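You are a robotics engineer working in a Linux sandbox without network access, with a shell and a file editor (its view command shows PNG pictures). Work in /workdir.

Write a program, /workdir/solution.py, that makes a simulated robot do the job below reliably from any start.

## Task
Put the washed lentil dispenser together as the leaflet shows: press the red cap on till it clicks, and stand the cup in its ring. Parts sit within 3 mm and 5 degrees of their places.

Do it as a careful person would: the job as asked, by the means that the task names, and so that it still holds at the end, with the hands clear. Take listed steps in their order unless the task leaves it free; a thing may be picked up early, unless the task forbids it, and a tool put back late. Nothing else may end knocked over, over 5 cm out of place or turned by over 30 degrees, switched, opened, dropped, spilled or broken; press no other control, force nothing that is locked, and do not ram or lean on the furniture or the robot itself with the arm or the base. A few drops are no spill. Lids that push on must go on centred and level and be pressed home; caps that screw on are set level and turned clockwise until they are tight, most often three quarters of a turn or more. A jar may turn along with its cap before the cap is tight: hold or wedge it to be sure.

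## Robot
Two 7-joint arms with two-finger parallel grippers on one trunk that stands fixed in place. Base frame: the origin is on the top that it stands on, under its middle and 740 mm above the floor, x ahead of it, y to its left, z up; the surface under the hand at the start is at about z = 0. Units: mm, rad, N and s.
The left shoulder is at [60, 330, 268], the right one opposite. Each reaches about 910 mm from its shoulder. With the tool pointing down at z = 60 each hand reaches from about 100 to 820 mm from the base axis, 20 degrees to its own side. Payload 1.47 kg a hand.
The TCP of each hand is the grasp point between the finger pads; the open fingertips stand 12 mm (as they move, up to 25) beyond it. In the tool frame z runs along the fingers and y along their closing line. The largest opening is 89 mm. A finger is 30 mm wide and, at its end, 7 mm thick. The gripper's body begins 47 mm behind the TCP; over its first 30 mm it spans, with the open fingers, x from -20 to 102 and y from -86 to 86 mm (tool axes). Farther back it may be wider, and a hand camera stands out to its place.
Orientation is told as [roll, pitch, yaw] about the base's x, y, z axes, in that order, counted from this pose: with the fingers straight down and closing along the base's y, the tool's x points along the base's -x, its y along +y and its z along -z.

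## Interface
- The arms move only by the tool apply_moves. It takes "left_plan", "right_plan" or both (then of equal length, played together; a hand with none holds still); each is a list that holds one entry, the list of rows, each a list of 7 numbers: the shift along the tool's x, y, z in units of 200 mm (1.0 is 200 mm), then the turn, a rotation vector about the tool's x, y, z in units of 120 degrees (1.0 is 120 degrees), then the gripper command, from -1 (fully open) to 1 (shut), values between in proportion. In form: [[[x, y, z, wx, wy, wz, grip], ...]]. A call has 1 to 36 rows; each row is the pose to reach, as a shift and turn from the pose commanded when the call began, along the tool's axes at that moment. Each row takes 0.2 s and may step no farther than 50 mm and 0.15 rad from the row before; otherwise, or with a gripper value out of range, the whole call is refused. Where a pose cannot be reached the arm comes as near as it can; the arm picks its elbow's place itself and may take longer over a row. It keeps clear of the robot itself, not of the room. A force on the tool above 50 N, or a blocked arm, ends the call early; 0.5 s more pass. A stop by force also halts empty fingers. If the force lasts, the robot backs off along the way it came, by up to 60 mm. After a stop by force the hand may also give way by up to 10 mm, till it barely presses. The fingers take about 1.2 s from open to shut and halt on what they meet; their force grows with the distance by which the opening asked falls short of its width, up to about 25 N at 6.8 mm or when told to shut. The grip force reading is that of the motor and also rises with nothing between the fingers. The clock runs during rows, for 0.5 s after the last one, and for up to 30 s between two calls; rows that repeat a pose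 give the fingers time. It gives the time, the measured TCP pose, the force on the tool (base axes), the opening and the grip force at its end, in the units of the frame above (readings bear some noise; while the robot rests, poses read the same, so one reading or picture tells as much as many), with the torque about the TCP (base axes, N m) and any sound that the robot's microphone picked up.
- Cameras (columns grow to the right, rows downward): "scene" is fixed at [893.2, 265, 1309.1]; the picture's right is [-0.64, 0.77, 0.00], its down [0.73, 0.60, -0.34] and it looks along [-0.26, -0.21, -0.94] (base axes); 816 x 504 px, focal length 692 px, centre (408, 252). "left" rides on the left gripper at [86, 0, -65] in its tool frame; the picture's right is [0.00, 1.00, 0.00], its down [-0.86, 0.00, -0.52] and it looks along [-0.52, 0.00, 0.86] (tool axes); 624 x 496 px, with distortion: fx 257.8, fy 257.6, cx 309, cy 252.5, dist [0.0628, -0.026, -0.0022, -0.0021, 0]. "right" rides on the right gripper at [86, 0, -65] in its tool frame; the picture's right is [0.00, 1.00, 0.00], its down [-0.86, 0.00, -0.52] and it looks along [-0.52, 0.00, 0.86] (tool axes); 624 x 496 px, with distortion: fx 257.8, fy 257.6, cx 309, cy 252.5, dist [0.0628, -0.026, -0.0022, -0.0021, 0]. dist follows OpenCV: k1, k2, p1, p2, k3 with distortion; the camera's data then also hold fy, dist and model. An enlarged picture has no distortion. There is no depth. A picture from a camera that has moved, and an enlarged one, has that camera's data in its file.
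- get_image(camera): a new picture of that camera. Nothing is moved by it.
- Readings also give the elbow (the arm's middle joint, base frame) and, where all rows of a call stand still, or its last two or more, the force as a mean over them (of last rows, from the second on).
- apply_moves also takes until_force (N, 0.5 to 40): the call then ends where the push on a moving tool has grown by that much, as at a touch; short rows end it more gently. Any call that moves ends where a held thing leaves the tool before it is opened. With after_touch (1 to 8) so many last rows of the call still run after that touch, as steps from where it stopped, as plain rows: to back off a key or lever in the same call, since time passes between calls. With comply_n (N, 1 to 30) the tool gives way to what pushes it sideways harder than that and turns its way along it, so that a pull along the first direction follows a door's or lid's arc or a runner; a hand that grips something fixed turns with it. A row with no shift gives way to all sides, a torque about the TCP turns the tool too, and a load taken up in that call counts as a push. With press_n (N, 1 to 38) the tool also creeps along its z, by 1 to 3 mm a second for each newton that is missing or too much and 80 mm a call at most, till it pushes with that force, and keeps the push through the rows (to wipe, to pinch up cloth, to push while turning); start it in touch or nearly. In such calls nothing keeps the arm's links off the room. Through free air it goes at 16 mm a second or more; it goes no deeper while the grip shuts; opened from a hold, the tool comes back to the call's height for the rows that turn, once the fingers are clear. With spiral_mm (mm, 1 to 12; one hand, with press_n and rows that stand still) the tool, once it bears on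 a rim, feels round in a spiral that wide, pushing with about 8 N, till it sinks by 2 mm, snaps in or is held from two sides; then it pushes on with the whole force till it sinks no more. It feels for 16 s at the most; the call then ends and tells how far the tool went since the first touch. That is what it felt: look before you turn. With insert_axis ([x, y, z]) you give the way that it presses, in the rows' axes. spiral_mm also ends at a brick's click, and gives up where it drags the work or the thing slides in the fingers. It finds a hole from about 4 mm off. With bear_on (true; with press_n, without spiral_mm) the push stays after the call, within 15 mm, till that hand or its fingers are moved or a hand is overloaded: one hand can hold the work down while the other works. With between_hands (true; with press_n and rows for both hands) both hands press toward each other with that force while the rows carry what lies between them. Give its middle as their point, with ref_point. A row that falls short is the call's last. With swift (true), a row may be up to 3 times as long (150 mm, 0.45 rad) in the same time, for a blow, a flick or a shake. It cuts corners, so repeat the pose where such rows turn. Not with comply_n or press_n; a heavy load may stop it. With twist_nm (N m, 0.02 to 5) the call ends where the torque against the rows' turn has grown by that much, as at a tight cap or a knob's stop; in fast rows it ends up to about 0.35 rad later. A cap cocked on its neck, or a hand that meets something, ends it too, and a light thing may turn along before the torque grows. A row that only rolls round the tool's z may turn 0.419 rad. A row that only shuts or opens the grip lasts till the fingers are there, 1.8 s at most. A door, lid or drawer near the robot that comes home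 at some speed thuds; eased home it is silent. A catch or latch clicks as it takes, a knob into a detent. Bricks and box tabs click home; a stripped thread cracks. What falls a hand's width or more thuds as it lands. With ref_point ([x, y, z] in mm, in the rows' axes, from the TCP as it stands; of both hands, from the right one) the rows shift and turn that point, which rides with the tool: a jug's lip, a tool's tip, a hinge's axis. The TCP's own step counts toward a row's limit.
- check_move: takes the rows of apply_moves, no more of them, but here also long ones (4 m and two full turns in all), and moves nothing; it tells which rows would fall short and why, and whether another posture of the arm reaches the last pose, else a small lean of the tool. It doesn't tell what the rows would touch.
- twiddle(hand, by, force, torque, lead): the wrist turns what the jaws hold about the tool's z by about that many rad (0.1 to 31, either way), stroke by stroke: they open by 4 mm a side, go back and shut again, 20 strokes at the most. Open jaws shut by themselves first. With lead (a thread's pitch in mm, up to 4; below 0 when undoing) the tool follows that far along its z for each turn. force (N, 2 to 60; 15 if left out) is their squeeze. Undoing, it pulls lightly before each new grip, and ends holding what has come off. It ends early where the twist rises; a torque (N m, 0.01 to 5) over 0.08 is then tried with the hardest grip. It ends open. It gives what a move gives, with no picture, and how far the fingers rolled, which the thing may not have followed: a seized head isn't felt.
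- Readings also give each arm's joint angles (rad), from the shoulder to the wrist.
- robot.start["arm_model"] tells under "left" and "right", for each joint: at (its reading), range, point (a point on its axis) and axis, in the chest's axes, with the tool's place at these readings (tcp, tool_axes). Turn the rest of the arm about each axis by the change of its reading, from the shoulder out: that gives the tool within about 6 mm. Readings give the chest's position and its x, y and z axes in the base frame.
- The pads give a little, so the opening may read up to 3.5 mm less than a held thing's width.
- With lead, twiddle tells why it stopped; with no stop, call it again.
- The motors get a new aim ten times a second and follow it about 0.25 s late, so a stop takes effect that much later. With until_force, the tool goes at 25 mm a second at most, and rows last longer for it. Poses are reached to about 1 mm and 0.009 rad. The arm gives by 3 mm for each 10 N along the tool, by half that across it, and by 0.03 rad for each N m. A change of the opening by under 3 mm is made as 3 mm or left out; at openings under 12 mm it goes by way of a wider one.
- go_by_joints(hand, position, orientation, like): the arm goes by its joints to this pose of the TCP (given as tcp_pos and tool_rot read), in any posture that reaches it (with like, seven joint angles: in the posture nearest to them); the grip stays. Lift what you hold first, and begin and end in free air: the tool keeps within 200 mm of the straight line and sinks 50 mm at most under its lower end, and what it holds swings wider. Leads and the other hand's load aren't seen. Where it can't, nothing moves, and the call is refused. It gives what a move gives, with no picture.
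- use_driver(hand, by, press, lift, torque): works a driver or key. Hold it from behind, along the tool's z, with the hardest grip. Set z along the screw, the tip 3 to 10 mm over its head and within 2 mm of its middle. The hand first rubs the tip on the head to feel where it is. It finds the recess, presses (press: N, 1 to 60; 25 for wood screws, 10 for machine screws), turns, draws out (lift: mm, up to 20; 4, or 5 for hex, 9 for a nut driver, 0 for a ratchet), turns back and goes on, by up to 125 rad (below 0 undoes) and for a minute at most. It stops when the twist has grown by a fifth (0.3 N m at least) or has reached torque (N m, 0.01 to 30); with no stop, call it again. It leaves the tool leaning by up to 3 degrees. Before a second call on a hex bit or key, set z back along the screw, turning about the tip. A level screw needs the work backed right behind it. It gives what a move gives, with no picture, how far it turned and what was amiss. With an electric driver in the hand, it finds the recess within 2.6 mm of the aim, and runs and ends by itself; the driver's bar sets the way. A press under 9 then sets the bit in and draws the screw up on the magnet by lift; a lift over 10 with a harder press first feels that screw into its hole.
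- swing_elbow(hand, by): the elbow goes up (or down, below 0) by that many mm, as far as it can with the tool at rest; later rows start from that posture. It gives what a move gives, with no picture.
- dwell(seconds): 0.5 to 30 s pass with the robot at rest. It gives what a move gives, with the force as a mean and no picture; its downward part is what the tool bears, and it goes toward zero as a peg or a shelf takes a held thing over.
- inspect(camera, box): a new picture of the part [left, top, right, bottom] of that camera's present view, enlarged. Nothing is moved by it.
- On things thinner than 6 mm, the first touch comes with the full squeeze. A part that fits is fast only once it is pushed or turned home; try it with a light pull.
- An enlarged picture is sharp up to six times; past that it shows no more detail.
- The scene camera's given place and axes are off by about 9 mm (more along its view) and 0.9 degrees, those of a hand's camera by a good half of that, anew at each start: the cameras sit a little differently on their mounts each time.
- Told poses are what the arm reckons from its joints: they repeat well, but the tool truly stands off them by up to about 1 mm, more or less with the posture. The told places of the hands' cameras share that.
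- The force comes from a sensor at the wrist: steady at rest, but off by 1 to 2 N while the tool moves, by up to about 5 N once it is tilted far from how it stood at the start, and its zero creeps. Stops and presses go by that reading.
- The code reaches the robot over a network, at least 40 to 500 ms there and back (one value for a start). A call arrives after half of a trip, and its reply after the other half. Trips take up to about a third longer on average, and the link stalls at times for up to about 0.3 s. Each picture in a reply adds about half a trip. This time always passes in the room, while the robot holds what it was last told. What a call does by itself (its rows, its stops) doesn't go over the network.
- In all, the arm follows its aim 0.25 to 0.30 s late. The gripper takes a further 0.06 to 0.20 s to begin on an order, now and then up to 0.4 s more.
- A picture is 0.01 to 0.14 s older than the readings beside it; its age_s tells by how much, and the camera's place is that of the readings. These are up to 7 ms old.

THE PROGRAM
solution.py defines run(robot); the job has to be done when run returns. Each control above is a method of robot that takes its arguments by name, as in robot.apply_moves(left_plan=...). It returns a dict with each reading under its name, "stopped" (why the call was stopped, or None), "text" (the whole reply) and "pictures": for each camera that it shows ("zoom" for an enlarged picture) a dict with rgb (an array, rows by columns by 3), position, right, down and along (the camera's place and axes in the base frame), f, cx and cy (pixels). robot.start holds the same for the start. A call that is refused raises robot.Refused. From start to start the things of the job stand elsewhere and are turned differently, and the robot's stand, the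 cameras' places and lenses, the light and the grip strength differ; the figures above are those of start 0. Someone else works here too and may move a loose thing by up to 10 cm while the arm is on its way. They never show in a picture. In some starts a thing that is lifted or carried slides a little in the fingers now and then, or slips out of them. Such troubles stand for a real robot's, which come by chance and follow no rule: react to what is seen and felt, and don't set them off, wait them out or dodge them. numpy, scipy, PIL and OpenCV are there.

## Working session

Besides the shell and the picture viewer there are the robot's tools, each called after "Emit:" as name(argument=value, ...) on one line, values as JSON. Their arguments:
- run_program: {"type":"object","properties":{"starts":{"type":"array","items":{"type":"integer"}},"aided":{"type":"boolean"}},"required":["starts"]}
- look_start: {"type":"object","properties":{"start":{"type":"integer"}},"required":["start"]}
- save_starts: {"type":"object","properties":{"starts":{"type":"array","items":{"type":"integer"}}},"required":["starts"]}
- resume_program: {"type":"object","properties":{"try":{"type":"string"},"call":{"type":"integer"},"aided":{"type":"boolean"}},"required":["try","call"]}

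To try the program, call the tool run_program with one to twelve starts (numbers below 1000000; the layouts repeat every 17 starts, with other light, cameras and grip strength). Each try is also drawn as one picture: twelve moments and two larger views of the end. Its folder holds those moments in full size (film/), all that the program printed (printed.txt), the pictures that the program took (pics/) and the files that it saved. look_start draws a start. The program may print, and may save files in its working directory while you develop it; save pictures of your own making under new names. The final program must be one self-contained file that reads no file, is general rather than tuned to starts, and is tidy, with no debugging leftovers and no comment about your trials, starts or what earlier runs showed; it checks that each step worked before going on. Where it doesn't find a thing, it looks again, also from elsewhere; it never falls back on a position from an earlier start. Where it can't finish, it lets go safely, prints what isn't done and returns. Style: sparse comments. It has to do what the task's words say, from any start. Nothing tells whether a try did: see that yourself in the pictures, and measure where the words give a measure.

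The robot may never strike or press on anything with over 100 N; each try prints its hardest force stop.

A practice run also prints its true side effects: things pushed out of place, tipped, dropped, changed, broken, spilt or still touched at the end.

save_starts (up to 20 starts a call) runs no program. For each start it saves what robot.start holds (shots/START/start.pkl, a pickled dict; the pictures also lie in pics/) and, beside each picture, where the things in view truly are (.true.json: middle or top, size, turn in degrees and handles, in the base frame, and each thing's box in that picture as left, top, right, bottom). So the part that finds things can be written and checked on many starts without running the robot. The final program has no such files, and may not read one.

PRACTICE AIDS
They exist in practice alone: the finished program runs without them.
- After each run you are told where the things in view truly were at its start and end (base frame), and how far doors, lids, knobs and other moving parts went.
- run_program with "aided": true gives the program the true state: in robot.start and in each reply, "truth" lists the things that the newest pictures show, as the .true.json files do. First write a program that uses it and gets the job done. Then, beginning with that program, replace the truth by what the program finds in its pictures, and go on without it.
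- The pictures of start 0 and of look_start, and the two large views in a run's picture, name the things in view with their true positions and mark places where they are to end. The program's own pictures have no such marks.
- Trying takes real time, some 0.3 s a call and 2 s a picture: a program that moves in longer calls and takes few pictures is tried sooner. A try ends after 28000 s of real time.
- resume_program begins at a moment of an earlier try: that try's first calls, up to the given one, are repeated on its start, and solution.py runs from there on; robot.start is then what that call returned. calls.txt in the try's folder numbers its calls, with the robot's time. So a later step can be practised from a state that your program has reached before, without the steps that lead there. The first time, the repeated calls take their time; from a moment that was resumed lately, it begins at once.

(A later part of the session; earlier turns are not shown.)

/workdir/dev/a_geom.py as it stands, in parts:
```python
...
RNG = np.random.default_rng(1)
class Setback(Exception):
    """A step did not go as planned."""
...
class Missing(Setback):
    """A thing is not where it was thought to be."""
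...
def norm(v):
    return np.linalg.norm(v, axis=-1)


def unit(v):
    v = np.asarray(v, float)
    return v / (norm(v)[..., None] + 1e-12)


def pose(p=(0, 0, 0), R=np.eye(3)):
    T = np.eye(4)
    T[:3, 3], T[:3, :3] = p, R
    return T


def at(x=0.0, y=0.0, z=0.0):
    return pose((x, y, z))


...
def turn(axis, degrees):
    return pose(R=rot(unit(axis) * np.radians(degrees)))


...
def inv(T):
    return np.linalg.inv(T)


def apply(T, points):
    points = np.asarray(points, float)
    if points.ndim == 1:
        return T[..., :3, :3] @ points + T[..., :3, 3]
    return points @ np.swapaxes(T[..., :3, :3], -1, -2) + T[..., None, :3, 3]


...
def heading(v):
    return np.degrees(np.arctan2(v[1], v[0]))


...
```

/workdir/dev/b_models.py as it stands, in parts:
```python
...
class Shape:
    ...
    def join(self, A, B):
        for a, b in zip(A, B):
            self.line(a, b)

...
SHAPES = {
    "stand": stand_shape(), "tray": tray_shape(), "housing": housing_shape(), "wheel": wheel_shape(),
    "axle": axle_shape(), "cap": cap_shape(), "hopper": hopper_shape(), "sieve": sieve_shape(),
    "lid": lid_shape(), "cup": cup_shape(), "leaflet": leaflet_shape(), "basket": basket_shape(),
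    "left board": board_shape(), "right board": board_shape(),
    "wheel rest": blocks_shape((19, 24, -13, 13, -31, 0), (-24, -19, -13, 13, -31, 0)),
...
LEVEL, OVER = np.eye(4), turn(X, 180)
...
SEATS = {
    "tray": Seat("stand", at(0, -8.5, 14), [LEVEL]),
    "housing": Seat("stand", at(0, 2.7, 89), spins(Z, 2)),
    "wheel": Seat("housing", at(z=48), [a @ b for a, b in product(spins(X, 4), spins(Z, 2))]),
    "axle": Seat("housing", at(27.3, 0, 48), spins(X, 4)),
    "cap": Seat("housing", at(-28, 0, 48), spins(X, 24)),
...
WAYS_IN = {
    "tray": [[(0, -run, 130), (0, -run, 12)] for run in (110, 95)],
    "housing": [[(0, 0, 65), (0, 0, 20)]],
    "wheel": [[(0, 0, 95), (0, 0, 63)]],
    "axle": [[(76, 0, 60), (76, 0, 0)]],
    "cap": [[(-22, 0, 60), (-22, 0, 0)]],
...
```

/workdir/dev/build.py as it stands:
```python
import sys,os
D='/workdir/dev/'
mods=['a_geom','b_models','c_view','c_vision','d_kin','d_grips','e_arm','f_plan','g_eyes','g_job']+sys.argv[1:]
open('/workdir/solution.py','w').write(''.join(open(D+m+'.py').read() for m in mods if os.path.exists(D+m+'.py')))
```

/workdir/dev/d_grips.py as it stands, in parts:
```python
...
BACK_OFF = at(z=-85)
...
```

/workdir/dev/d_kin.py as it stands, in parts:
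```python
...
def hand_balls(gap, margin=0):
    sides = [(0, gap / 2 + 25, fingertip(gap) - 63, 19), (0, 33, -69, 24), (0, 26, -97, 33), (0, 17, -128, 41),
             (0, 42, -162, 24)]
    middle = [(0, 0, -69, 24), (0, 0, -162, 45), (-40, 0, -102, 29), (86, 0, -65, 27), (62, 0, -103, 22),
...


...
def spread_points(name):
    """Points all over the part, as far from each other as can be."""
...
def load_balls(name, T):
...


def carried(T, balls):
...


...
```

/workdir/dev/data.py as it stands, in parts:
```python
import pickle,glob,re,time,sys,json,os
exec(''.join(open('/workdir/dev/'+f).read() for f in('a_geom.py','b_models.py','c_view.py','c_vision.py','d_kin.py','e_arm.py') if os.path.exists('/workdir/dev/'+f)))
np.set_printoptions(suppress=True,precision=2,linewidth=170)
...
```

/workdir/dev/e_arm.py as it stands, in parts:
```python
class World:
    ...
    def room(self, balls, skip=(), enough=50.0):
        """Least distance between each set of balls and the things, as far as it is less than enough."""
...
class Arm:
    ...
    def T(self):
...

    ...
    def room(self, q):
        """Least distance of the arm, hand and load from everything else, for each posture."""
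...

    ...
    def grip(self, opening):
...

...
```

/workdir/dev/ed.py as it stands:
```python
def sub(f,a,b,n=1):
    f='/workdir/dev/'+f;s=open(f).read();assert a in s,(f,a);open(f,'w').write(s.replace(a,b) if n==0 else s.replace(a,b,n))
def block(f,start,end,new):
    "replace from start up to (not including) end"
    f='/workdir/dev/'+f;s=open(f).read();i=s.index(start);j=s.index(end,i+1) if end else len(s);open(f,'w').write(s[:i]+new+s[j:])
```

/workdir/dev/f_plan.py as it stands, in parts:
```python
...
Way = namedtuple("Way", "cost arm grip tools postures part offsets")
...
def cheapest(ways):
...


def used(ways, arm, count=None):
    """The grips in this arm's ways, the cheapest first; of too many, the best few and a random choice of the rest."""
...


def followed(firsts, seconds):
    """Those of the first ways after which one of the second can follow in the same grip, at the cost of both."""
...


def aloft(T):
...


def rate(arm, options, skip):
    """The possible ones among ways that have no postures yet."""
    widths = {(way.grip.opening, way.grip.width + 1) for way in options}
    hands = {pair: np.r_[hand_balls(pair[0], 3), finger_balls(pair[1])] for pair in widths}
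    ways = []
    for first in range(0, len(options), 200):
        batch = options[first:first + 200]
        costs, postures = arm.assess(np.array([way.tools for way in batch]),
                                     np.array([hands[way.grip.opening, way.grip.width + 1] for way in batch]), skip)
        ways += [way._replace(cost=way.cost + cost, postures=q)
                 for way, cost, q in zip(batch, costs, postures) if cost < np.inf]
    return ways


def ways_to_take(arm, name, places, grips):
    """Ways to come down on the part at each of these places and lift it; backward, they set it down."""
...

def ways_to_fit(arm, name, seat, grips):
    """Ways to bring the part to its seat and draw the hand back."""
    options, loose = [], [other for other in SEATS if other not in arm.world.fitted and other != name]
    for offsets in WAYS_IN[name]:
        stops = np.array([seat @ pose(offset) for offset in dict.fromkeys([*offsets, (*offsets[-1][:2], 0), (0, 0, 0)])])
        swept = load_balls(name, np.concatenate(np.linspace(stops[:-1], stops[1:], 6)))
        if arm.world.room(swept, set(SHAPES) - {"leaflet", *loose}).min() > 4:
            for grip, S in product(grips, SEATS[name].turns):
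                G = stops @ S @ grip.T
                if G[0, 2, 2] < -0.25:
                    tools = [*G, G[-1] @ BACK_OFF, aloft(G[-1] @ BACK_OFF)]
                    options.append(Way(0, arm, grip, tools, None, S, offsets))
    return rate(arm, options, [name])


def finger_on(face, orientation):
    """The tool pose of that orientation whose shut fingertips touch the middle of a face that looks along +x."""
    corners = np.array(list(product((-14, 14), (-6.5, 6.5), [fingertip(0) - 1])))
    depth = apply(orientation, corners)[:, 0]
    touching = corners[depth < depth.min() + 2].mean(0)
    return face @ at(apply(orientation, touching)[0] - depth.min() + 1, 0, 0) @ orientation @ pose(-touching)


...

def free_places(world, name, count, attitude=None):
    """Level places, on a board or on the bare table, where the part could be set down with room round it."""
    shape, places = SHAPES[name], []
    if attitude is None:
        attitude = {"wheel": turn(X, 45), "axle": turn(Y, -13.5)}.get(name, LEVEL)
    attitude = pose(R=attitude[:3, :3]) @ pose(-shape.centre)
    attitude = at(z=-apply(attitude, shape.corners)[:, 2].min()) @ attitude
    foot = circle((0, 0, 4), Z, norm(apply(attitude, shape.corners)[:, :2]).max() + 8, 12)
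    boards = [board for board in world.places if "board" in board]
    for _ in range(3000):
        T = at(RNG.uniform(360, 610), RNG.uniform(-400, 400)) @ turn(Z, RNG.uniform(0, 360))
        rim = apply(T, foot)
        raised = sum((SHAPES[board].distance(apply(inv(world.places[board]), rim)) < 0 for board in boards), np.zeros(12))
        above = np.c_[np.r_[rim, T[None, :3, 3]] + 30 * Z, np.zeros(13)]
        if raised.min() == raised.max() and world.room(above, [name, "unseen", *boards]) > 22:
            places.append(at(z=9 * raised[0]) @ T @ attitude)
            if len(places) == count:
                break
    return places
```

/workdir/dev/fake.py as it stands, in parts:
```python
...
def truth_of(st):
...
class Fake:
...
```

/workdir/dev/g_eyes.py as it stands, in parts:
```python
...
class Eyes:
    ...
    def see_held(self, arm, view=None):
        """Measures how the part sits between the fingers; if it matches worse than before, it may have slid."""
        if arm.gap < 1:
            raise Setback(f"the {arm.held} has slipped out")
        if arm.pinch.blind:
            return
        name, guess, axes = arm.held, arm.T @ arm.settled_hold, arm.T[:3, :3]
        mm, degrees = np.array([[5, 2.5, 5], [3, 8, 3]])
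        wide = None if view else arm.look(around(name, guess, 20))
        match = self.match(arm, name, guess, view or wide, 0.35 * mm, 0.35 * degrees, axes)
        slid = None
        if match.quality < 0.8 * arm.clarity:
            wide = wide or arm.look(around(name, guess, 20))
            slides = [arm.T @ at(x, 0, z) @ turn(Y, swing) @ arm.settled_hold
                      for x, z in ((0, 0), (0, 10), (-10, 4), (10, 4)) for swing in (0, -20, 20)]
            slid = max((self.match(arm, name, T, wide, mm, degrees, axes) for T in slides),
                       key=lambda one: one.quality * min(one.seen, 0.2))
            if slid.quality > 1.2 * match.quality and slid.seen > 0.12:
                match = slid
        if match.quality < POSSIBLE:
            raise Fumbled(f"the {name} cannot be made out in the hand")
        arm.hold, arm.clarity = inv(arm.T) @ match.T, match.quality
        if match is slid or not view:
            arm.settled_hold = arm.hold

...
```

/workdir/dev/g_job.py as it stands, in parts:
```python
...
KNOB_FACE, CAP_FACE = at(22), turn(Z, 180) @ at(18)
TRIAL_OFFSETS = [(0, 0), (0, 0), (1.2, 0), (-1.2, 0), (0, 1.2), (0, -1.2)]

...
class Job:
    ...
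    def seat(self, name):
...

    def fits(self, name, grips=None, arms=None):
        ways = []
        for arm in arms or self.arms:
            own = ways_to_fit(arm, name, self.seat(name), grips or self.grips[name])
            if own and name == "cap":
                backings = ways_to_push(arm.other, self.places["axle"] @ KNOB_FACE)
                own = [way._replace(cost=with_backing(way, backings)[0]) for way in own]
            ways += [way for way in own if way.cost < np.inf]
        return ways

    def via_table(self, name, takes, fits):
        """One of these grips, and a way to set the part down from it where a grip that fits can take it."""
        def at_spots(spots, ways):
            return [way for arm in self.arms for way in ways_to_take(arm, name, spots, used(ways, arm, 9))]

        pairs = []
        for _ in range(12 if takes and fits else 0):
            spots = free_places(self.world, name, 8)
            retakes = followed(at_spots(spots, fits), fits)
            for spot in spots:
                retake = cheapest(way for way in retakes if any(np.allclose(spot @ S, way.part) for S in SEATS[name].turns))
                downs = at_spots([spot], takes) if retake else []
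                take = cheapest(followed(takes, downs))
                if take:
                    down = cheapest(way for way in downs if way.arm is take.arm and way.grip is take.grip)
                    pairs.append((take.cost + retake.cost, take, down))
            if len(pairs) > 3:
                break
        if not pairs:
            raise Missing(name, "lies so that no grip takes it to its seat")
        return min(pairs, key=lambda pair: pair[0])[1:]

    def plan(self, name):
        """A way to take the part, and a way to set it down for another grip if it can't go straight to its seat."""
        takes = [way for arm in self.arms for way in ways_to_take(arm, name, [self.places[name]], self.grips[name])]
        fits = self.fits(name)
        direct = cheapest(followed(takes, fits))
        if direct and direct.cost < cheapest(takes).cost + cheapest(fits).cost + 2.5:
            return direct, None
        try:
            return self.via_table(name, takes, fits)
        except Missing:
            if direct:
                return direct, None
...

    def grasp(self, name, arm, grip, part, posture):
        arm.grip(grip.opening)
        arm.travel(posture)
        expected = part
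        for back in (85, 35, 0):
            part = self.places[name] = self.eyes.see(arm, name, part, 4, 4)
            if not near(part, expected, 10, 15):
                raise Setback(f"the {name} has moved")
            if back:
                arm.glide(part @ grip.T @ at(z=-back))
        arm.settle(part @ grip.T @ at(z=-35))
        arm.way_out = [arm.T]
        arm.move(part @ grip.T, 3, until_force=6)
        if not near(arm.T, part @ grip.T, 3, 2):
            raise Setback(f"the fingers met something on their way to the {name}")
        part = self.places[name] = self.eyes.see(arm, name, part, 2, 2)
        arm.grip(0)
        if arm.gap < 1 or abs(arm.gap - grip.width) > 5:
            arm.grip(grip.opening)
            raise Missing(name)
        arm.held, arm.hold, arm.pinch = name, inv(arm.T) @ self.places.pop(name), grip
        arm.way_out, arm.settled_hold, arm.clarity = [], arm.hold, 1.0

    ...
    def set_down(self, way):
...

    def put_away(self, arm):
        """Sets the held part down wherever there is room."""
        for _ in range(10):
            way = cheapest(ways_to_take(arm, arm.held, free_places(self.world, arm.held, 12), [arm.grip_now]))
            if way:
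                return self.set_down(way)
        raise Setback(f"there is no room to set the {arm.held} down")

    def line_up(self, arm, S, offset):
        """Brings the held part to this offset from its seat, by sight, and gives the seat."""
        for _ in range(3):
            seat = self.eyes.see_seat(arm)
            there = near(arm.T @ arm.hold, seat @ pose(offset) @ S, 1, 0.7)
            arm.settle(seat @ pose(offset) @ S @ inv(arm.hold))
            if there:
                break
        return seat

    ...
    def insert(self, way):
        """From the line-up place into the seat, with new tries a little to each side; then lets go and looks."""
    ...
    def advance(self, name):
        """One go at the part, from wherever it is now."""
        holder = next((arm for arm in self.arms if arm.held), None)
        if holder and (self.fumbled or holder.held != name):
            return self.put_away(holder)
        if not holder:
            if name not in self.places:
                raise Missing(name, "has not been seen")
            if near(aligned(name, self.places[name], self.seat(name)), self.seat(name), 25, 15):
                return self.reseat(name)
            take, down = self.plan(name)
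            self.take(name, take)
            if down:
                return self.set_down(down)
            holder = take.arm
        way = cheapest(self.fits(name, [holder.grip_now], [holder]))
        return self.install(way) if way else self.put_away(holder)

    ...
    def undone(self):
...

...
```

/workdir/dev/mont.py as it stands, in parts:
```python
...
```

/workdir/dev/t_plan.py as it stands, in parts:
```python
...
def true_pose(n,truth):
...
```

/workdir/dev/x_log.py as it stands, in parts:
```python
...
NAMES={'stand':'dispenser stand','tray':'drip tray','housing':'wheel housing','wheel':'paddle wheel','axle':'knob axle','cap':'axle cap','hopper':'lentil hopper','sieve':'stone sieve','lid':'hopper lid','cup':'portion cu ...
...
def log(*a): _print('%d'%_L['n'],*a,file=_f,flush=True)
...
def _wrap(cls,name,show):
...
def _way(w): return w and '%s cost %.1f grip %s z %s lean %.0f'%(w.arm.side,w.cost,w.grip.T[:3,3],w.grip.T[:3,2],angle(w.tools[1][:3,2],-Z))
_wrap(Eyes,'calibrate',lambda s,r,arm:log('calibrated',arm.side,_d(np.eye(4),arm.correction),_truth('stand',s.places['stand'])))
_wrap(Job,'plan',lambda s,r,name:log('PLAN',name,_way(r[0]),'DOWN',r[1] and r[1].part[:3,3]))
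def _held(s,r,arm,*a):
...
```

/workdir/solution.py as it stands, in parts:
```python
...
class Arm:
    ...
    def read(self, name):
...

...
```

```bash
cd /workdir/dev; cat > _e.py <<'EOF'
from ed import *
sub('g_eyes.py','''        match = self.match(arm, name, guess, view or wide, 0.35 * mm, 0.35 * degrees, axes)
        slid = None
''','''        share, slid = 0.3 if view else 0.5, None
        match = self.match(arm, name, guess, view or wide, share * mm, share * degrees, axes)
''')
block('g_job.py','    def via_table','    def grasp','''    def via_table(self, name, takes, fits):
        """Ways to take the part and set it down where a grip that fits can take it, each with its cost in all."""
        def at_spots(spots, ways):
            return [way for arm in self.arms for way in ways_to_take(arm, name, spots, used(ways, arm, 9))]

        plans = []
        for _ in range(8 if takes and fits else 0):
            spots = free_places(self.world, name, 8)
            retakes = followed(at_spots(spots, fits), fits)
            for spot in spots:
                retake = cheapest(way for way in retakes if any(np.allclose(spot @ S, way.part) for S in SEATS[name].turns))
                downs = at_spots([spot], takes) if retake else []
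                take = cheapest(followed(takes, downs))
                if take:
                    down = cheapest(way for way in downs if way.arm is take.arm and way.grip is take.grip)
                    plans.append(Plan(take.cost + retake.cost, take, down))
            if len(plans) > 3:
                break
        return plans

    def plan(self, name):
        """A way to take the part, and a way to set it down for another grip if it can't go straight to its seat."""
        takes = [way for arm in self.arms for way in ways_to_take(arm, name, [self.places[name]], self.grips[name])]
        fits = self.fits(name)
        if not takes or not fits:
            raise Missing(name, "lies out of reach" if fits else "has no way to its seat")
        plans = [Plan(way.cost, way, None) for way in followed(takes, fits)]
        at_best = cheapest(takes).cost + min(way.cost + way.grip.cost for way in fits) + 2.5
        if not plans or cheapest(plans).cost > at_best:
            plans += self.via_table(name, takes, fits)
        return cheapest(plans) or Plan(np.inf, cheapest(takes), None)

''')
sub('g_job.py','TRIAL_OFFSETS =','Plan = namedtuple("Plan", "cost take down")\nTRIAL_OFFSETS =')
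sub('g_job.py','            take, down = self.plan(name)','            _, take, down = self.plan(name)')
block('g_job.py','    def put_away','    def line_up','''    def put_away(self, arm):
        """Sets the held part down wherever there is room: upright if it can, or else as it is held."""
        for attitude in [None] * 6 + [arm.T @ arm.hold] * 6:
            way = cheapest(ways_to_take(arm, arm.held, free_places(self.world, arm.held, 12, attitude), [arm.grip_now]))
            if way:
                self.fumbled |= attitude is not None
                return self.set_down(way)
        raise Setback(f"there is no room to set the {arm.held} down")

''')
sub('x_log.py',"_wrap(Job,'plan',lambda s,r,name:log('PLAN',name,_way(r[0]),'DOWN',r[1] and r[1].part[:3,3]))","_wrap(Job,'plan',lambda s,r,name:log('PLAN',name,'%.1f'%r[0],_way(r[1]),'DOWN',r[2] and r[2].part[:3,3]))")
EOF
python _e.py; rm _e.py; python build.py; cat > t_plan3.py <<'EOF'
from t_plan import *
S.log=lambda *a:None
def job_of(st):
    f=Fake(st);j=Job(f);tr=truth_of(st)
    for n in NAMES:
        if NAMES[n] in tr: j.places[n]=true_pose(n,tr)
    for n in('wheel','axle','cap'): j.places[n+' rest']=j.places[n]
    return j,tr
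if __name__=='__main__':
  only=sys.argv[1].split(',')
  for st in map(int,sys.argv[2:]):
    j,tr=job_of(st);out=[];t=time.time()
    for n in SEATS:
        if n in only or only==['all']:
            try:
                p=j.plan(n);fits=j.fits(n)
                out.append('%s %.1f%s%s fit %.1f %s'%(n,p.cost,p.take.arm.side[0],' VIA' if p.down else '',cheapest(fits).cost,sorted({w.offsets[0][:2] for w in fits}) if n in('tray','cup') else ''))
            except Setback as e: out.append(str(e).upper())
        j.places[n]=j.seat(n);j.fitted.append(n)
    print(st,'yaw',tr['dispenser stand']['yaw'],' | '.join(out),'%.0fs'%(time.time()-t),flush=True)
EOF
(python t_plan3.py tray,cup 0 1 2 3 4 5 6 7 8 > /tmp/a.txt 2>&1 &  python t_plan3.py tray,cup 9 10 11 12 13 14 15 16 > /tmp/b.txt 2>&1; wait); cat /tmp/a.txt /tmp/b.txt
```

```text
0 yaw 115.0 tray 1.6r fit 0.4 [(0, -110), (0, -95)] | cup 2.1l fit 0.6 [(75, -35), (90, 0)] 48s
1 yaw -31.0 tray 1.3r fit 0.4 [(0, -110), (0, -95)] | cup 1.8l fit 0.6 [(-90, 0), (-75, -35), (75, -35), (90, 0)] 59s
2 yaw 48.0 tray 2.7r fit 0.5 [(0, -110), (0, -95)] | cup 4.0l VIA fit 0.6 [(-90, 0), (-75, -35), (75, -35), (90, 0)] 59s
3 yaw -180.0 tray 1.1r fit 0.5 [(0, -110), (0, -95)] | cup 1.8l fit 0.5 [(-90, 0), (-75, -35), (75, -35), (90, 0)] 50s
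4 yaw 66.0 tray 1.1r fit 0.5 [(0, -110), (0, -95)] | cup 6.6l VIA fit 1.8 [(-90, 0), (-75, -35)] 48s
5 yaw 87.0 tray 1.4r fit 0.5 [(0, -110), (0, -95)] | cup 5.7l fit 1.7 [(-90, 0), (-75, -35), (75, -35), (90, 0)] 56s
6 yaw -138.0 tray 3.2r fit 0.7 [(0, -95)] | cup 4.4l VIA fit 0.6 [(-90, 0), (-75, -35)] 58s
7 yaw -143.0 THE TRAY HAS NO WAY TO ITS SEAT | cup 2.1l fit 0.6 [(-90, 0), (-75, -35), (75, -35), (90, 0)] 51s
8 yaw 42.0 tray 1.3r fit 0.4 [(0, -110), (0, -95)] | cup 3.1l VIA fit 0.6 [(-90, 0), (-75, -35)] 18s
9 yaw 97.0 tray 1.2r fit 0.5 [(0, -110), (0, -95)] | cup 2.9r VIA fit 0.7 [(-90, 0), (-75, -35), (75, -35), (90, 0)] 49s
10 yaw 19.0 tray 0.9r fit 0.4 [(0, -110), (0, -95)] | cup 3.8r fit 0.5 [(-90, 0), (-75, -35), (75, -35), (90, 0)] 57s
11 yaw -144.0 tray 4.9r fit 0.4 [(0, -110), (0, -95)] | cup 2.1l fit 0.6 [(-90, 0), (-75, -35), (75, -35), (90, 0)] 53s
12 yaw 57.0 tray 1.1r fit 0.5 [(0, -110), (0, -95)] | cup 3.3l VIA fit 0.6 [(-90, 0), (-75, -35)] 55s
13 yaw -160.0 THE TRAY HAS NO WAY TO ITS SEAT | cup 1.9l fit 0.6 [(-90, 0), (-75, -35), (75, -35), (90, 0)] 49s
14 yaw 60.0 tray 0.9r fit 0.4 [(0, -110), (0, -95)] | cup 3.3l VIA fit 0.6 [(-90, 0), (-75, -35)] 56s
15 yaw -8.0 THE TRAY HAS NO WAY TO ITS SEAT | cup 3.6l VIA fit 0.6 [(-90, 0), (-75, -35), (75, -35), (90, 0)] 54s
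16 yaw -158.0 tray 1.1r fit 0.5 [(0, -95)] | cup 2.2l fit 0.6 [(-90, 0), (-75, -35), (75, -35), (90, 0)] 57s
```

```bash
cd /workdir/dev; export OMP_NUM_THREADS=1 OPENBLAS_NUM_THREADS=1; cat > t_tray.py <<'EOF'
from t_plan3 import *
W=[[(0,-110,130),(0,-110,12)],[(0,-95,130),(0,-95,12)],[(0,-88,130),(0,-88,12)],[(0,-88,130),(0,-88,45),(0,-60,12)]]
W+=[[(x,-y,130),(x,-y,22),(0,-y,22),(0,-y,12)] for y in (70,45,20) for x in (88,-88)]
for st in map(int,sys.argv[1:]):
    j,tr=job_of(st);out=[];t=time.time();seat=j.seat('tray')
    for w in W:
        WAYS_IN['tray']=[w];f=j.fits('tray')
        stops=np.array([seat@pose(o) for o in [*w,(0,0,0)]]);sw=load_balls('tray',np.concatenate(np.linspace(stops[:-1],stops[1:],6)))
        bl=[n for n in j.places if n not in('stand','tray','unseen') and 'board' not in n and j.world.room(sw,set(SHAPES)-{n}).min()<4]
        out.append('%s %s'%('%.1f'%cheapest(f).cost if f else '-',','.join(bl)))
    print(st,j.places['stand'][:2,3],'yaw',tr['dispenser stand']['yaw'],' | '.join(out),'%.0fs'%(time.time()-t),flush=True)
EOF
(python t_tray.py 7 13 > /tmp/a.txt 2>&1 &  python t_tray.py 15 6 16 > /tmp/b.txt 2>&1; wait); cat /tmp/a.txt /tmp/b.txt; uptime
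```

```text
7 [512. -74.] yaw -143.0 -  | -  | 0.5  | 0.5  | 0.5  | 0.5  | 0.5  | 0.5  | 0.5  | 0.5  6s
13 [439.  47.] yaw -160.0 -  | - housing | -  | 1.3  | - leaflet | - housing | - leaflet | 0.6  | 0.4  | 0.5  3s
15 [449.  52.] yaw -8.0 - sieve | - sieve | -  | 0.4  | 0.4  | 0.4  | 0.4  | 0.4  | 0.4  | 0.4  4s
6 [392. -36.] yaw -138.0 -  | 0.7  | 0.6  | 0.4  | - leaflet | -  | - leaflet | 0.5  | 1.9  | 0.4  3s
16 [464.  12.] yaw -158.0 -  | 0.5  | 0.5  | 0.5  | 0.5  | 0.5  | 0.5  | 0.5  | 0.4  | 0.5  5s
 21:55:47 up  6:23,  0 users,  load average: 2.42, 2.72, 1.68
```

```bash
cd /workdir/dev; export OMP_NUM_THREADS=1 OPENBLAS_NUM_THREADS=1; cat > _e.py <<'EOF'
from ed import *
sub('b_models.py','for run in (110, 95)],','''for run in (110, 95)]
    + [[(x, y, 130), (x, y, 18), (0, y, 18)] for x in (-90, 90) for y in (-60, -25)],''')
sub('f_plan.py','Way(0, arm','Way(len(offsets) - 2, arm')
EOF
python _e.py; rm _e.py; python build.py; (python t_plan3.py all 0 1 2 3 4 5 6 7 8 > /tmp/a.txt 2>&1 &  python t_plan3.py all 9 10 11 12 13 14 15 16 > /tmp/b.txt 2>&1; wait); cat /tmp/a.txt /tmp/b.txt | sed -e 's/ fit [0-9.]* //g' -e 's/\[[^]]*\]//g'
```

```text
Traceback (most recent call last):
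  File "/workdir/dev/t_plan3.py", line 16, in <module>
    p=j.plan(n);fits=j.fits(n)
  File "/workdir/solution.py", line 1609, in plan
    fits = self.fits(name)
  File "/workdir/solution.py", line 1579, in fits
    own = ways_to_fit(arm, name, self.seat(name), grips or self.grips)
  File "/workdir/solution.py", line 1283, in ways_to_fit
    return rate(arm, options, )
  File "/workdir/solution.py", line 1253, in rate
    costs, postures = arm.assess(np.array(),
                                 ~~~~~~~~^^^^^^^^^^^^^^^^^^^^^^^^^^^^^^
ValueError: setting an array element with a sequence. The requested array has an inhomogeneous shape after 1 dimensions. The detected shape was (200,) + inhomogeneous part.
Traceback (most recent call last):
  File "/workdir/dev/t_plan3.py", line 16, in <module>
    p=j.plan(n);fits=j.fits(n)
  File "/workdir/solution.py", line 1609, in plan
    fits = self.fits(name)
  File "/workdir/solution.py", line 1579, in fits
    own = ways_to_fit(arm, name, self.seat(name), grips or self.grips)
  File "/workdir/solution.py", line 1283, in ways_to_fit
    return rate(arm, options, )
  File "/workdir/solution.py", line 1253, in rate
    costs, postures = arm.assess(np.array(),
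                                 ~~~~~~~~^^^^^^^^^^^^^^^^^^^^^^^^^^^^^^
ValueError: setting an array element with a sequence. The requested array has an inhomogeneous shape after 1 dimensions. The detected shape was (200,) + inhomogeneous part.
```

```bash
cd /workdir/dev; export OMP_NUM_THREADS=1 OPENBLAS_NUM_THREADS=1; cat > _e.py <<'EOF'
from ed import *
block('f_plan.py','def ways_to_fit','def finger_on','''def ways_to_fit(arm, name, seat, grips):
    """Ways to bring the part to its seat and draw the hand back."""
    ways, loose = [], [other for other in SEATS if other not in arm.world.fitted and other != name]
    for offsets in WAYS_IN[name]:
        stops = np.array([seat @ pose(offset) for offset in dict.fromkeys([*offsets, (*offsets[-1][:2], 0), (0, 0, 0)])])
        swept = load_balls(name, np.concatenate(np.linspace(stops[:-1], stops[1:], 6)))
        if arm.world.room(swept, set(SHAPES) - {"leaflet", *loose}).min() > 4:
            options = []
            for grip, S in product(grips, SEATS[name].turns):
                G = stops @ S @ grip.T
                tools = [*G, G[-1] @ BACK_OFF, aloft(G[-1] @ BACK_OFF)]
                options += [Way(len(offsets) - 2, arm, grip, tools, None, S, offsets)] * int(G[0, 2, 2] < -0.25)
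            ways += rate(arm, options, [name])
    return ways


''')
sub('f_plan.py','''                tools = [*G, G[-1] @ BACK_OFF, aloft(G[-1] @ BACK_OFF)]
                options += [Way(len(offsets) - 2, arm, grip, tools, None, S, offsets)] * int(G[0, 2, 2] < -0.25)
''','''                if G[0, 2, 2] < -0.25:
                    tools = [*G, G[-1] @ BACK_OFF, aloft(G[-1] @ BACK_OFF)]
                    options.append(Way(len(offsets) - 2, arm, grip, tools, None, S, offsets))
''')
EOF
python _e.py; rm _e.py; python build.py; (python t_plan3.py all 0 1 2 3 4 5 6 7 8 > /tmp/a.txt 2>&1 &  python t_plan3.py all 9 10 11 12 13 14 15 16 > /tmp/b.txt 2>&1; wait); cat /tmp/a.txt /tmp/b.txt | sed -e 's/ fit [0-9.]* //g' -e 's/\[(.\{5,70\})\]//g'
```

```text
Still running in the background as job /tmp/bash_jobs.1000/1c6d2a1d72a3 (pid 7210).
```

```bash
cat /tmp/a.txt /tmp/b.txt | sed -e 's/ fit [0-9.]* //g' -e 's/\[(.\{5,70\})\]//g'; uptime; top -b -n1 | head -12
```

```text
0 yaw 115.0 tray 1.6r | housing 0.7r | wheel 0.7l | axle 1.7l | cap 4.7l | hopper 0.7r | sieve 1.1r | lid 0.7r | cup 3.1l 103s
1 yaw -31.0 tray 1.3r | housing 0.7l | wheel 0.7l | axle 1.7l | cap 4.5l | hopper 0.7r | sieve 1.1r | lid 0.9l | cup 2.8l 95s
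2 yaw 48.0 tray 2.7r | housing 0.7r | wheel 0.7l | axle 1.7l | cap 4.7l | hopper 0.8r | sieve 1.2r | lid 0.8l | cup 5.0l VIA 97s
3 yaw -180.0 tray 1.1r | housing 0.7r | wheel 0.7l | axle 1.7l | cap 4.5l | hopper 0.8r | sieve 1.1r | lid 1.0r | cup 2.8l 81s
4 yaw 66.0 tray 1.1r | housing 0.7l | wheel 0.7l | axle 1.7l | cap 5.7l | hopper 0.7r | sieve 1.1r | lid 0.7r | cup 7.6l VIA 89s
5 yaw 87.0 tray 1.4r | housing 0.7l | wheel 0.7l | axle 1.7l | cap 6.4l VIA | hopper 0.7r | sieve 1.1r | lid 0.9r | cup 6.7l 105s
9 yaw 97.0 tray 1.2r | housing 0.7r | wheel 0.7l | axle 1.7l | cap 5.1l | hopper 0.7r | sieve 1.1r | lid 0.7r | cup 3.9r VIA 110s
10 yaw 19.0 tray 0.9r | housing 0.7l | wheel 0.7l | axle 1.7l | cap 4.4l | hopper 0.7r | sieve 1.1r | lid 0.8r | cup 4.8r 88s
11 yaw -144.0 tray 4.9r | housing 0.7l | wheel 0.7l | axle 1.7l | cap 4.5l | hopper 0.8r | sieve 1.3r | lid 1.2r | cup 3.1l 98s
12 yaw 57.0 tray 1.1r | housing 0.7l | wheel 0.7l | axle 1.7l | cap 6.1l VIA | hopper 0.7r | sieve 1.1r | lid 0.7r | cup 4.4l VIA 86s
13 yaw -160.0 tray 3.0l | housing 0.7l | wheel 0.7l | axle 1.7l | cap 4.4l | hopper 0.7r | sieve 1.1r | lid 0.7r | cup 2.9l 93s
14 yaw 60.0 tray 0.9r | housing 0.7l | wheel 0.7l | axle 1.7l | cap 5.9l VIA | hopper 0.7r | sieve 1.1l | lid 0.7r | cup 4.5l VIA 98s
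 22:06:10 up  6:33,  0 users,  load average: 2.07, 2.08, 1.83
top - 22:06:10 up  6:33,  0 users,  load average: 2.07, 2.08, 1.83
Tasks: 88 total, 3 running, 85 sleep, 0 d-sleep, 0 stopped, 0 zombie
%Cpu(s): 97.6 us,  2.4 sy,  0.0 ni,  0.0 id,  0.0 wa,  0.0 hi,  0.0 si,  0.0 st 
MiB Mem :   3984.7 total,   3228.8 free,    613.7 used,    375.2 buff/cache     
MiB Swap:      0.0 total,      0.0 free,      0.0 used.   3371.1 avail Mem 

  PID USER      PR  NI    VIRT    RES    SHR S  %CPU  %MEM     TIME+ COMMAND
 7217 agent     20   0  496156 181316  54852 R  99.1   4.4   9:40.87 python3.13
 7218 agent     20   0  500196 184640  55072 R  99.1   4.5   9:41.65 python3.13
   43 root      39  19       0      0      0 S   5.0   0.0   0:04.96 khugepaged
    1 root      10 -10   66984  14172   9988 S   0.0   0.3   1:32.54 process_a+
    2 root      20   0       0      0      0 S   0.0   0.0   0:00.01 kthreadd
```

```bash
sleep 170; cat /tmp/a.txt /tmp/b.txt | sed -e 's/ fit [0-9.]* //g' -e 's/\[(.\{5,70\})\]//g' | grep -E "^(6|7|8|15|16) "; pkill -f t_plan3; cd /workdir/dev; python build.py x_log; python -c "
import ast;ast.parse(open('/workdir/solution.py').read())"
```

```text
6 yaw -138.0 tray 3.2r | housing 0.7r | wheel 0.7l | THE AXLE LIES OUT OF REACH | cap 4.5l | hopper 0.8r | sieve 1.2r | lid 0.8r | cup 5.8l VIA 109s
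15 yaw -8.0 tray 1.9r | housing 0.7l | wheel 0.7l | axle 1.7l | cap 4.5l | hopper 0.7r | sieve 1.1r | lid 0.7r | cup 5.6r VIA 114s
```

```bash
cd /workdir/dev; export OMP_NUM_THREADS=1 OPENBLAS_NUM_THREADS=1; cat > _e.py <<'EOF'
from ed import *
sub('f_plan.py','def rate(arm, options, skip):','def rate(arm, options, skip, margin=0):')
sub('f_plan.py','hand_balls(pair[0], 3)','hand_balls(pair[0], margin)')
sub('f_plan.py','ways += rate(arm, options, [name])','ways += rate(arm, options, [name], 3)')
EOF
python _e.py; rm _e.py; python build.py; (python t_plan3.py all 6 7 > /tmp/a.txt 2>&1 &  python t_plan3.py all 8 16 > /tmp/b.txt 2>&1; wait); cat /tmp/a.txt /tmp/b.txt | sed -e 's/ fit [0-9.]* //g' -e 's/\[(.\{5,70\})\]//g'; python build.py x_log
```

```text
6 yaw -138.0 tray 3.2r | housing 0.7r | wheel 0.7l | THE AXLE LIES OUT OF REACH | cap 4.5l | hopper 0.8r | sieve 1.2r | lid 0.8r | cup 4.2l VIA 88s
7 yaw -143.0 tray infr | housing 0.7r | wheel 0.7l | axle 1.7l | cap 4.4l | hopper 0.7r | sieve 1.1r | lid 0.7r | cup 3.1l 92s
8 yaw 42.0 tray 1.3r | housing 0.7l | wheel 0.7l | axle 1.7l | cap 5.4l VIA | hopper 0.7r | sieve 1.1l | lid 0.9r | cup 3.7l VIA 74s
16 yaw -158.0 tray 1.1r | housing 0.7l | wheel 0.7l | axle 1.7l | cap 4.4l | hopper 0.7r | sieve 1.1r | lid 0.7r | cup 3.2l 82s
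```

```bash
cd /workdir/dev; export OMP_NUM_THREADS=1 OPENBLAS_NUM_THREADS=1; cat > t_x.py <<'EOF'
from t_plan3 import *
j,tr=job_of(7);n='tray'
print({k:(v[:3,3].round(0).tolist(),round(heading(v[:3,0]))) for k,v in j.places.items()})
takes=[w for arm in j.arms for w in ways_to_take(arm,n,[j.places[n]],j.grips[n])]
fits=j.fits(n)
def d(w): return w.arm.side,round(w.cost,1),w.grip.T[:3,3].round(0).tolist(),w.grip.T[:3,2].round(1).tolist(),w.grip.T[:3,0].round(1).tolist(),w.grip.opening
for w in takes: print('take',d(w))
print(len(fits),{(x[0],str(x[2:])) for x in map(d,fits)})
j,tr=job_of(6);n='axle'
print({k:(v[:3,3].round(0).tolist(),round(heading(v[:3,0]))) for k,v in j.places.items()})
EOF
python t_x.py; grep -E "match axle" /workdir/runs/036_start23/log.txt | head -3
```

```text
{'room': ([0.0, 0.0, 0.0], 0), 'unseen': ([0.0, 0.0, 0.0], 0), 'stand': ([512.0, -74.0, 1.0], -143), 'tray': ([579.0, -462.0, 9.0], -94), 'housing': ([445.0, 130.0, 9.0], 91), 'wheel': ([445.0, 230.0, 39.0], 91), 'axle': ([528.0, 231.0, 28.0], 92), 'cap': ([574.0, 132.0, 20.0], 91), 'hopper': ([445.0, -417.0, 9.0], 7), 'sieve': ([402.0, -270.0, 8.0], -46), 'lid': ([619.0, -335.0, 9.0], 100), 'cup': ([664.0, 341.0, -3.0], 168), 'leaflet': ([203.0, -44.0, 1.0], 90), 'left board': ([514.0, 211.0, 0.0], 91), 'right board': ([543.0, -366.0, 0.0], 89), 'wheel rest': ([445.0, 230.0, 39.0], 91), 'axle rest': ([528.0, 231.0, 28.0], 92), 'cap rest': ([574.0, 132.0, 20.0], 91)}
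take ('right', np.float64(0.7), [0.0, -54.0, 37.0], [0.0, -0.2, -1.0], [0.0, 1.0, -0.2], 49.5)
take ('right', np.float64(0.6), [0.0, -47.0, 36.0], [0.0, -0.2, -1.0], [0.0, 1.0, -0.2], 49.5)
take ('right', np.float64(0.5), [0.0, -57.0, 36.0], [0.0, 0.0, -1.0], [-0.0, 1.0, 0.0], 49.5)
take ('right', np.float64(0.4), [0.0, -50.0, 36.0], [0.0, 0.0, -1.0], [-0.0, 1.0, 0.0], 49.5)
take ('right', np.float64(1.6), [0.0, -54.0, 36.0], [0.0, 0.2, -1.0], [-0.0, 1.0, 0.2], 49.5)
take ('right', np.float64(1.7), [0.0, -54.0, 37.0], [0.0, -0.2, -1.0], [0.0, 1.0, -0.2], 38.5)
take ('right', np.float64(1.6), [0.0, -47.0, 36.0], [0.0, -0.2, -1.0], [0.0, 1.0, -0.2], 38.5)
take ('right', np.float64(1.5), [0.0, -57.0, 36.0], [0.0, 0.0, -1.0], [-0.0, 1.0, 0.0], 38.5)
take ('right', np.float64(1.4), [0.0, -50.0, 36.0], [0.0, 0.0, -1.0], [-0.0, 1.0, 0.0], 38.5)
take ('right', np.float64(2.6), [0.0, -54.0, 36.0], [0.0, 0.2, -1.0], [-0.0, 1.0, 0.2], 38.5)
58 {('right', '([0.0, -66.0, 30.0], [0.0, 0.5, -0.9], [-0.0, 0.9, 0.5], 49.5)'), ('right', '([0.0, -57.0, 35.0], [0.0, 0.3, -0.9], [-0.0, 0.9, 0.3], 38.5)'), ('right', '([0.0, -64.0, 32.0], [0.0, 0.3, -0.9], [-0.0, 0.9, 0.3], 38.5)'), ('left', '([0.0, -57.0, 36.0], [0.0, 0.0, -1.0], [0.0, -1.0, -0.0], 38.5)'), ('right', '([0.0, -60.0, 33.0], [0.0, 0.5, -0.9], [-0.0, 0.9, 0.5], 38.5)'), ('left', '([0.0, -64.0, 32.0], [0.0, 0.3, -0.9], [-0.0, 0.9, 0.3], 49.5)'), ('right', '([0.0, -57.0, 35.0], [0.0, 0.3, -0.9], [-0.0, 0.9, 0.3], 49.5)'), ('left', '([0.0, -60.0, 33.0], [0.0, 0.5, -0.9], [-0.0, 0.9, 0.5], 49.5)'), ('left', '([0.0, -66.0, 30.0], [0.0, 0.5, -0.9], [-0.0, 0.9, 0.5], 49.5)'), ('right', '([0.0, -57.0, 36.0], [0.0, 0.0, -1.0], [0.0, -1.0, -0.0], 49.5)'), ('left', '([0.0, -57.0, 35.0], [0.0, 0.3, -0.9], [-0.0, 0.9, 0.3], 38.5)'), ('left',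 '([0.0, -64.0, 32.0], [0.0, 0.3, -0.9], [-0.0, 0.9, 0.3], 38.5)'), ('right', '([0.0, -66.0, 30.0], [0.0, 0.5, -0.9], [-0.0, 0.9, 0.5], 38.5)'), ('left', '([0.0, -60.0, 33.0], [0.0, 0.5, -0.9], [-0.0, 0.9, 0.5], 38.5)'), ('left', '([0.0, -57.0, 35.0], [0.0, 0.3, -0.9], [-0.0, 0.9, 0.3], 49.5)'), ('left', '([0.0, -57.0, 36.0], [0.0, 0.0, -1.0], [0.0, -1.0, -0.0], 49.5)'), ('left', '([0.0, -66.0, 30.0], [0.0, 0.5, -0.9], [-0.0, 0.9, 0.5], 38.5)'), ('right', '([0.0, -57.0, 36.0], [0.0, 0.0, -1.0], [0.0, -1.0, -0.0], 38.5)'), ('right', '([0.0, -54.0, 36.0], [0.0, 0.2, -1.0], [0.0, -1.0, -0.2], 38.5)'), ('right', '([0.0, -54.0, 36.0], [0.0, 0.2, -1.0], [0.0, -1.0, -0.2], 49.5)'), ('right', '([0.0, -60.0, 33.0], [0.0, 0.5, -0.9], [-0.0, 0.9, 0.5], 49.5)'), ('right', '([0.0, -64.0, 32.0], [0.0, 0.3, -0.9], [-0.0, 0.9, 0.3], 49.5)')}
{'room': ([0.0, 0.0, 0.0], 0), 'unseen': ([0.0, 0.0, 0.0], 0), 'stand': ([392.0, -36.0, 1.0], -138), 'tray': ([596.0, -463.0, 8.0], 3), 'housing': ([409.0, 183.0, 9.0], 88), 'wheel': ([413.0, 283.0, 39.0], 88), 'axle': ([497.0, 280.0, 28.0], 90), 'cap': ([538.0, 178.0, 20.0], 89), 'hopper': ([414.0, -398.0, 9.0], 91), 'sieve': ([389.0, -285.0, 10.0], -3), 'lid': ([631.0, -258.0, 9.0], 83), 'cup': ([560.0, 315.0, 9.0], 83), 'leaflet': ([162.0, -26.0, 1.0], 91), 'left board': ([482.0, 260.0, 0.0], 88), 'right board': ([488.0, -322.0, 0.0], 91), 'wheel rest': ([413.0, 283.0, 39.0], 88), 'axle rest': ([497.0, 280.0, 28.0], 90), 'cap rest': ([538.0, 178.0, 20.0], 89)}
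69 match axle [ 628. -256.   30.]  3 q 0.21 seen 2.14 err 95.4,-486.4,-1 y 82.4/90 t 14.3/90
69 match axle [496. 292.  30.]  3 q 0.58 seen 2.25 err 2,-0.3,-1.5 y 88.3/90 t 6.1/90
```

```bash
cd /workdir; python dev/mont.py /tmp/m.png 2 1.0 shots/7/pics/000_scene.png shots/6/pics/000_scene.png
```

```text
(no output)
```

View /tmp/m.png

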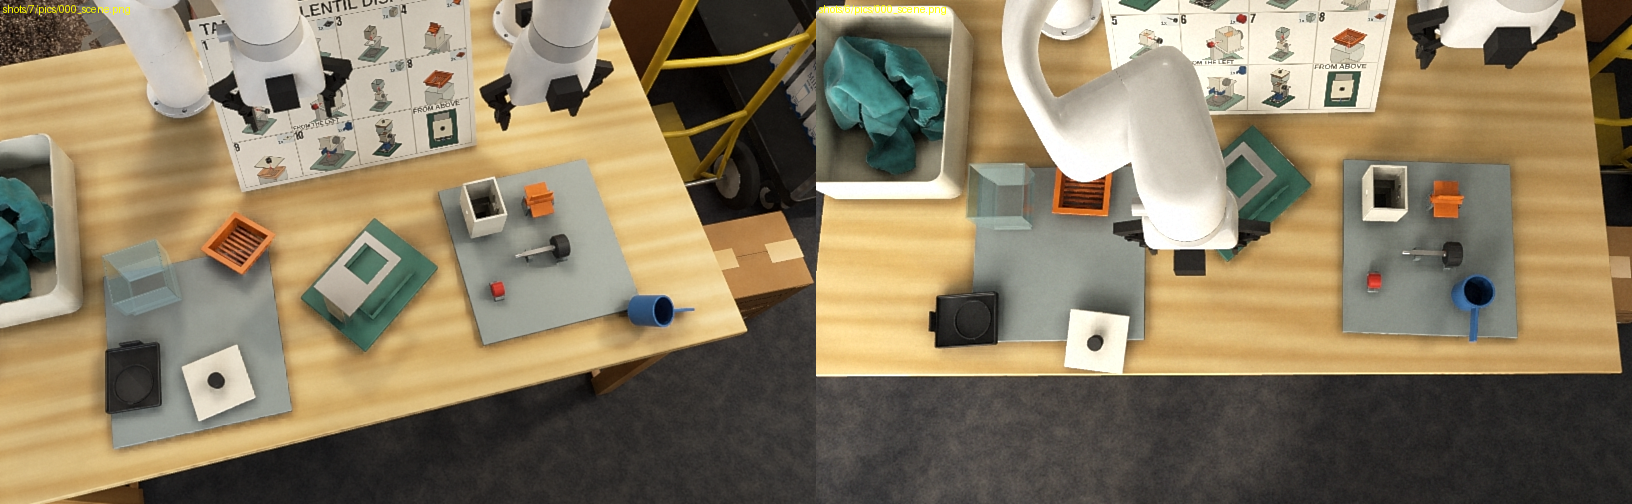

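```bash
cd /workdir/dev; export OMP_NUM_THREADS=1 OPENBLAS_NUM_THREADS=1; cat > _e.py <<'EOF'
from ed import *
block('f_plan.py','def free_places',None,'''def free_places(world, name, count, attitude=None):
    """Level places, on a board or on the bare table, where the part could be set down with room round it."""
    if attitude is None:
        attitude = {"wheel": turn(X, 45), "axle": turn(Y, -13.5)}.get(name, LEVEL)
    attitude = pose(R=attitude[:3, :3]) @ pose(-SHAPES[name].centre)
    attitude = at(z=-apply(attitude, SHAPES[name].corners)[:, 2].min()) @ attitude
    body = load_balls(name, attitude)
    foot = body[:, :3] * (1, 1, 0)
    foot = foot + 6 * unit(foot) + 4 * Z
    boards, places = [board for board in world.places if "board" in board], []
    for _ in range(3000):
        T = at(RNG.uniform(350, 610), RNG.uniform(-480, 380)) @ turn(Z, RNG.uniform(0, 360))
        raised = np.zeros(len(foot))
        for board in boards:
            raised += SHAPES[board].distance(apply(inv(world.places[board]) @ T, foot)) < 0
        if raised.min() == raised.max() and world.room(carried(at(z=40) @ T, body), [name, "unseen"]) > 25:
            if world.room(carried(at(z=25) @ T, body * (1, 1, 0, 0)), [name, "unseen", *boards]) > 20:
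                places.append(at(z=9 * raised[0]) @ T @ attitude)
        if len(places) == count:
            break
    return places
''')
sub('f_plan.py','''        if raised.min() == raised.max() and world.room(carried(at(z=40) @ T, body), [name, "unseen"]) > 25:
            if world.room(carried(at(z=25) @ T, body * (1, 1, 0, 0)), [name, "unseen", *boards]) > 20:
                places.append(at(z=9 * raised[0]) @ T @ attitude)
        if len(places) == count:
            break
''','''        if raised.min() == raised.max() and world.room(carried(T, shadow), [name, "unseen", *boards]) > 18:
            places.append(at(z=9 * raised[0]) @ T @ attitude)
            if len(places) == count:
                break
''')
sub('f_plan.py','''    body = load_balls(name, attitude)
    foot = body[:, :3] * (1, 1, 0)
    foot = foot + 6 * unit(foot) + 4 * Z
''','''    outline = apply(attitude, spread_points(name)) * (1, 1, 0)
    foot, shadow = outline + 6 * unit(outline) + 4 * Z, np.insert(np.r_[outline + 22 * Z, outline / 2 + 22 * Z], 3, 0, axis=1)
''')
block('g_job.py','    def plan','    def grasp','''    def plan(self, name):
        """A way to take the part, and a way to set it down for another grip if it can't go straight to its seat."""
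        takes, fits = self.takes(name), self.fits(name)
        if not takes or not fits:
            return None
        plans = [Plan(way.cost, way, None) for way in followed(takes, fits)]
        at_best = cheapest(takes).cost + min(way.cost + way.grip.cost for way in fits) + 2.5
        if not plans or cheapest(plans).cost > at_best:
            plans += self.via_table(name, takes, fits)
        return cheapest(plans) or Plan(np.inf, cheapest(takes), None)

    def make_room(self, name):
        """Picks up the loose part that keeps this one from being taken or fitted."""
        def distance(other):
            return min(norm((self.places[other] - self.places[hemmed])[:2, 3]) for hemmed in (name, "stand"))

        for other in sorted(set(self.undone()[1:]) & set(self.places), key=distance)[:3]:
            way, place = cheapest(self.takes(other)), self.places.pop(other)
            helps = way and self.takes(name) and self.fits(name)
            self.places[other] = place
            if helps:
                return self.take(other, way)
        raise Missing(name, "lies so that no grip takes it to its seat")

''')
sub('g_job.py','''    def fits(self, name''','''    def takes(self, name):
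        return [way for arm in self.arms for way in ways_to_take(arm, name, [self.places[name]], self.grips[name])]

    def fits(self, name''')
sub('g_job.py','''            _, take, down = self.plan(name)
            self.take(name, take)
            if down:
                return self.set_down(down)
            holder = take.arm
''','''            plan = self.plan(name)
            if not plan:
                return self.make_room(name)
            self.take(name, plan.take)
            if plan.down:
                return self.set_down(plan.down)
            holder = plan.take.arm
''')
sub('x_log.py',"lambda s,r,name:log('PLAN',name,'%.1f'%r[0]","lambda s,r,name:log('NO PLAN',name) if not r else log('PLAN',name,'%.1f'%r[0]")
EOF
python _e.py; rm _e.py; python build.py; cat > t_x.py <<'EOF'
from t_plan3 import *
for st in (7,6,0,13,15):
    j,tr=job_of(st);t=time.time()
    print(st,[(n,len(free_places(j.world,n,100))) for n in('tray','housing','hopper','cup')],time.time()-t)
j,tr=job_of(7);t=time.time();p=j.plan('tray');print(p.cost,p.down and p.down.part[:3,3],time.time()-t)
j,tr=job_of(6)
for n in('tray','housing','wheel'): j.places[n]=j.seat(n);j.fitted.append(n)
j.take=lambda n,w:print('take',n,w.cost)
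t=time.time();print(j.plan('axle'));j.make_room('axle');print(time.time()-t)
EOF
python t_x.py
```

```text
7 [('tray', 5), ('housing', 100), ('hopper', 32), ('cup', 100)] 4.868915319442749
6 [('tray', 100), ('housing', 100), ('hopper', 100), ('cup', 100)] 2.788771867752075
0 [('tray', 37), ('housing', 100), ('hopper', 42), ('cup', 100)] 4.807884693145752
13 [('tray', 100), ('housing', 100), ('hopper', 100), ('cup', 100)] 3.4104485511779785
15 [('tray', 100), ('housing', 100), ('hopper', 100), ('cup', 100)] 2.685803174972534
2.6885212942100445 [ 373.88 -138.57    0.  ] 3.6744935512542725
None
take cup 1.0347459571830269
5.753906965255737
```

```bash
cd /workdir/dev; python build.py x_log; free -m | head -2
```

```text
               total        used        free      shared  buff/cache   available
Mem:            3984         353        3474          13         389        3631
```

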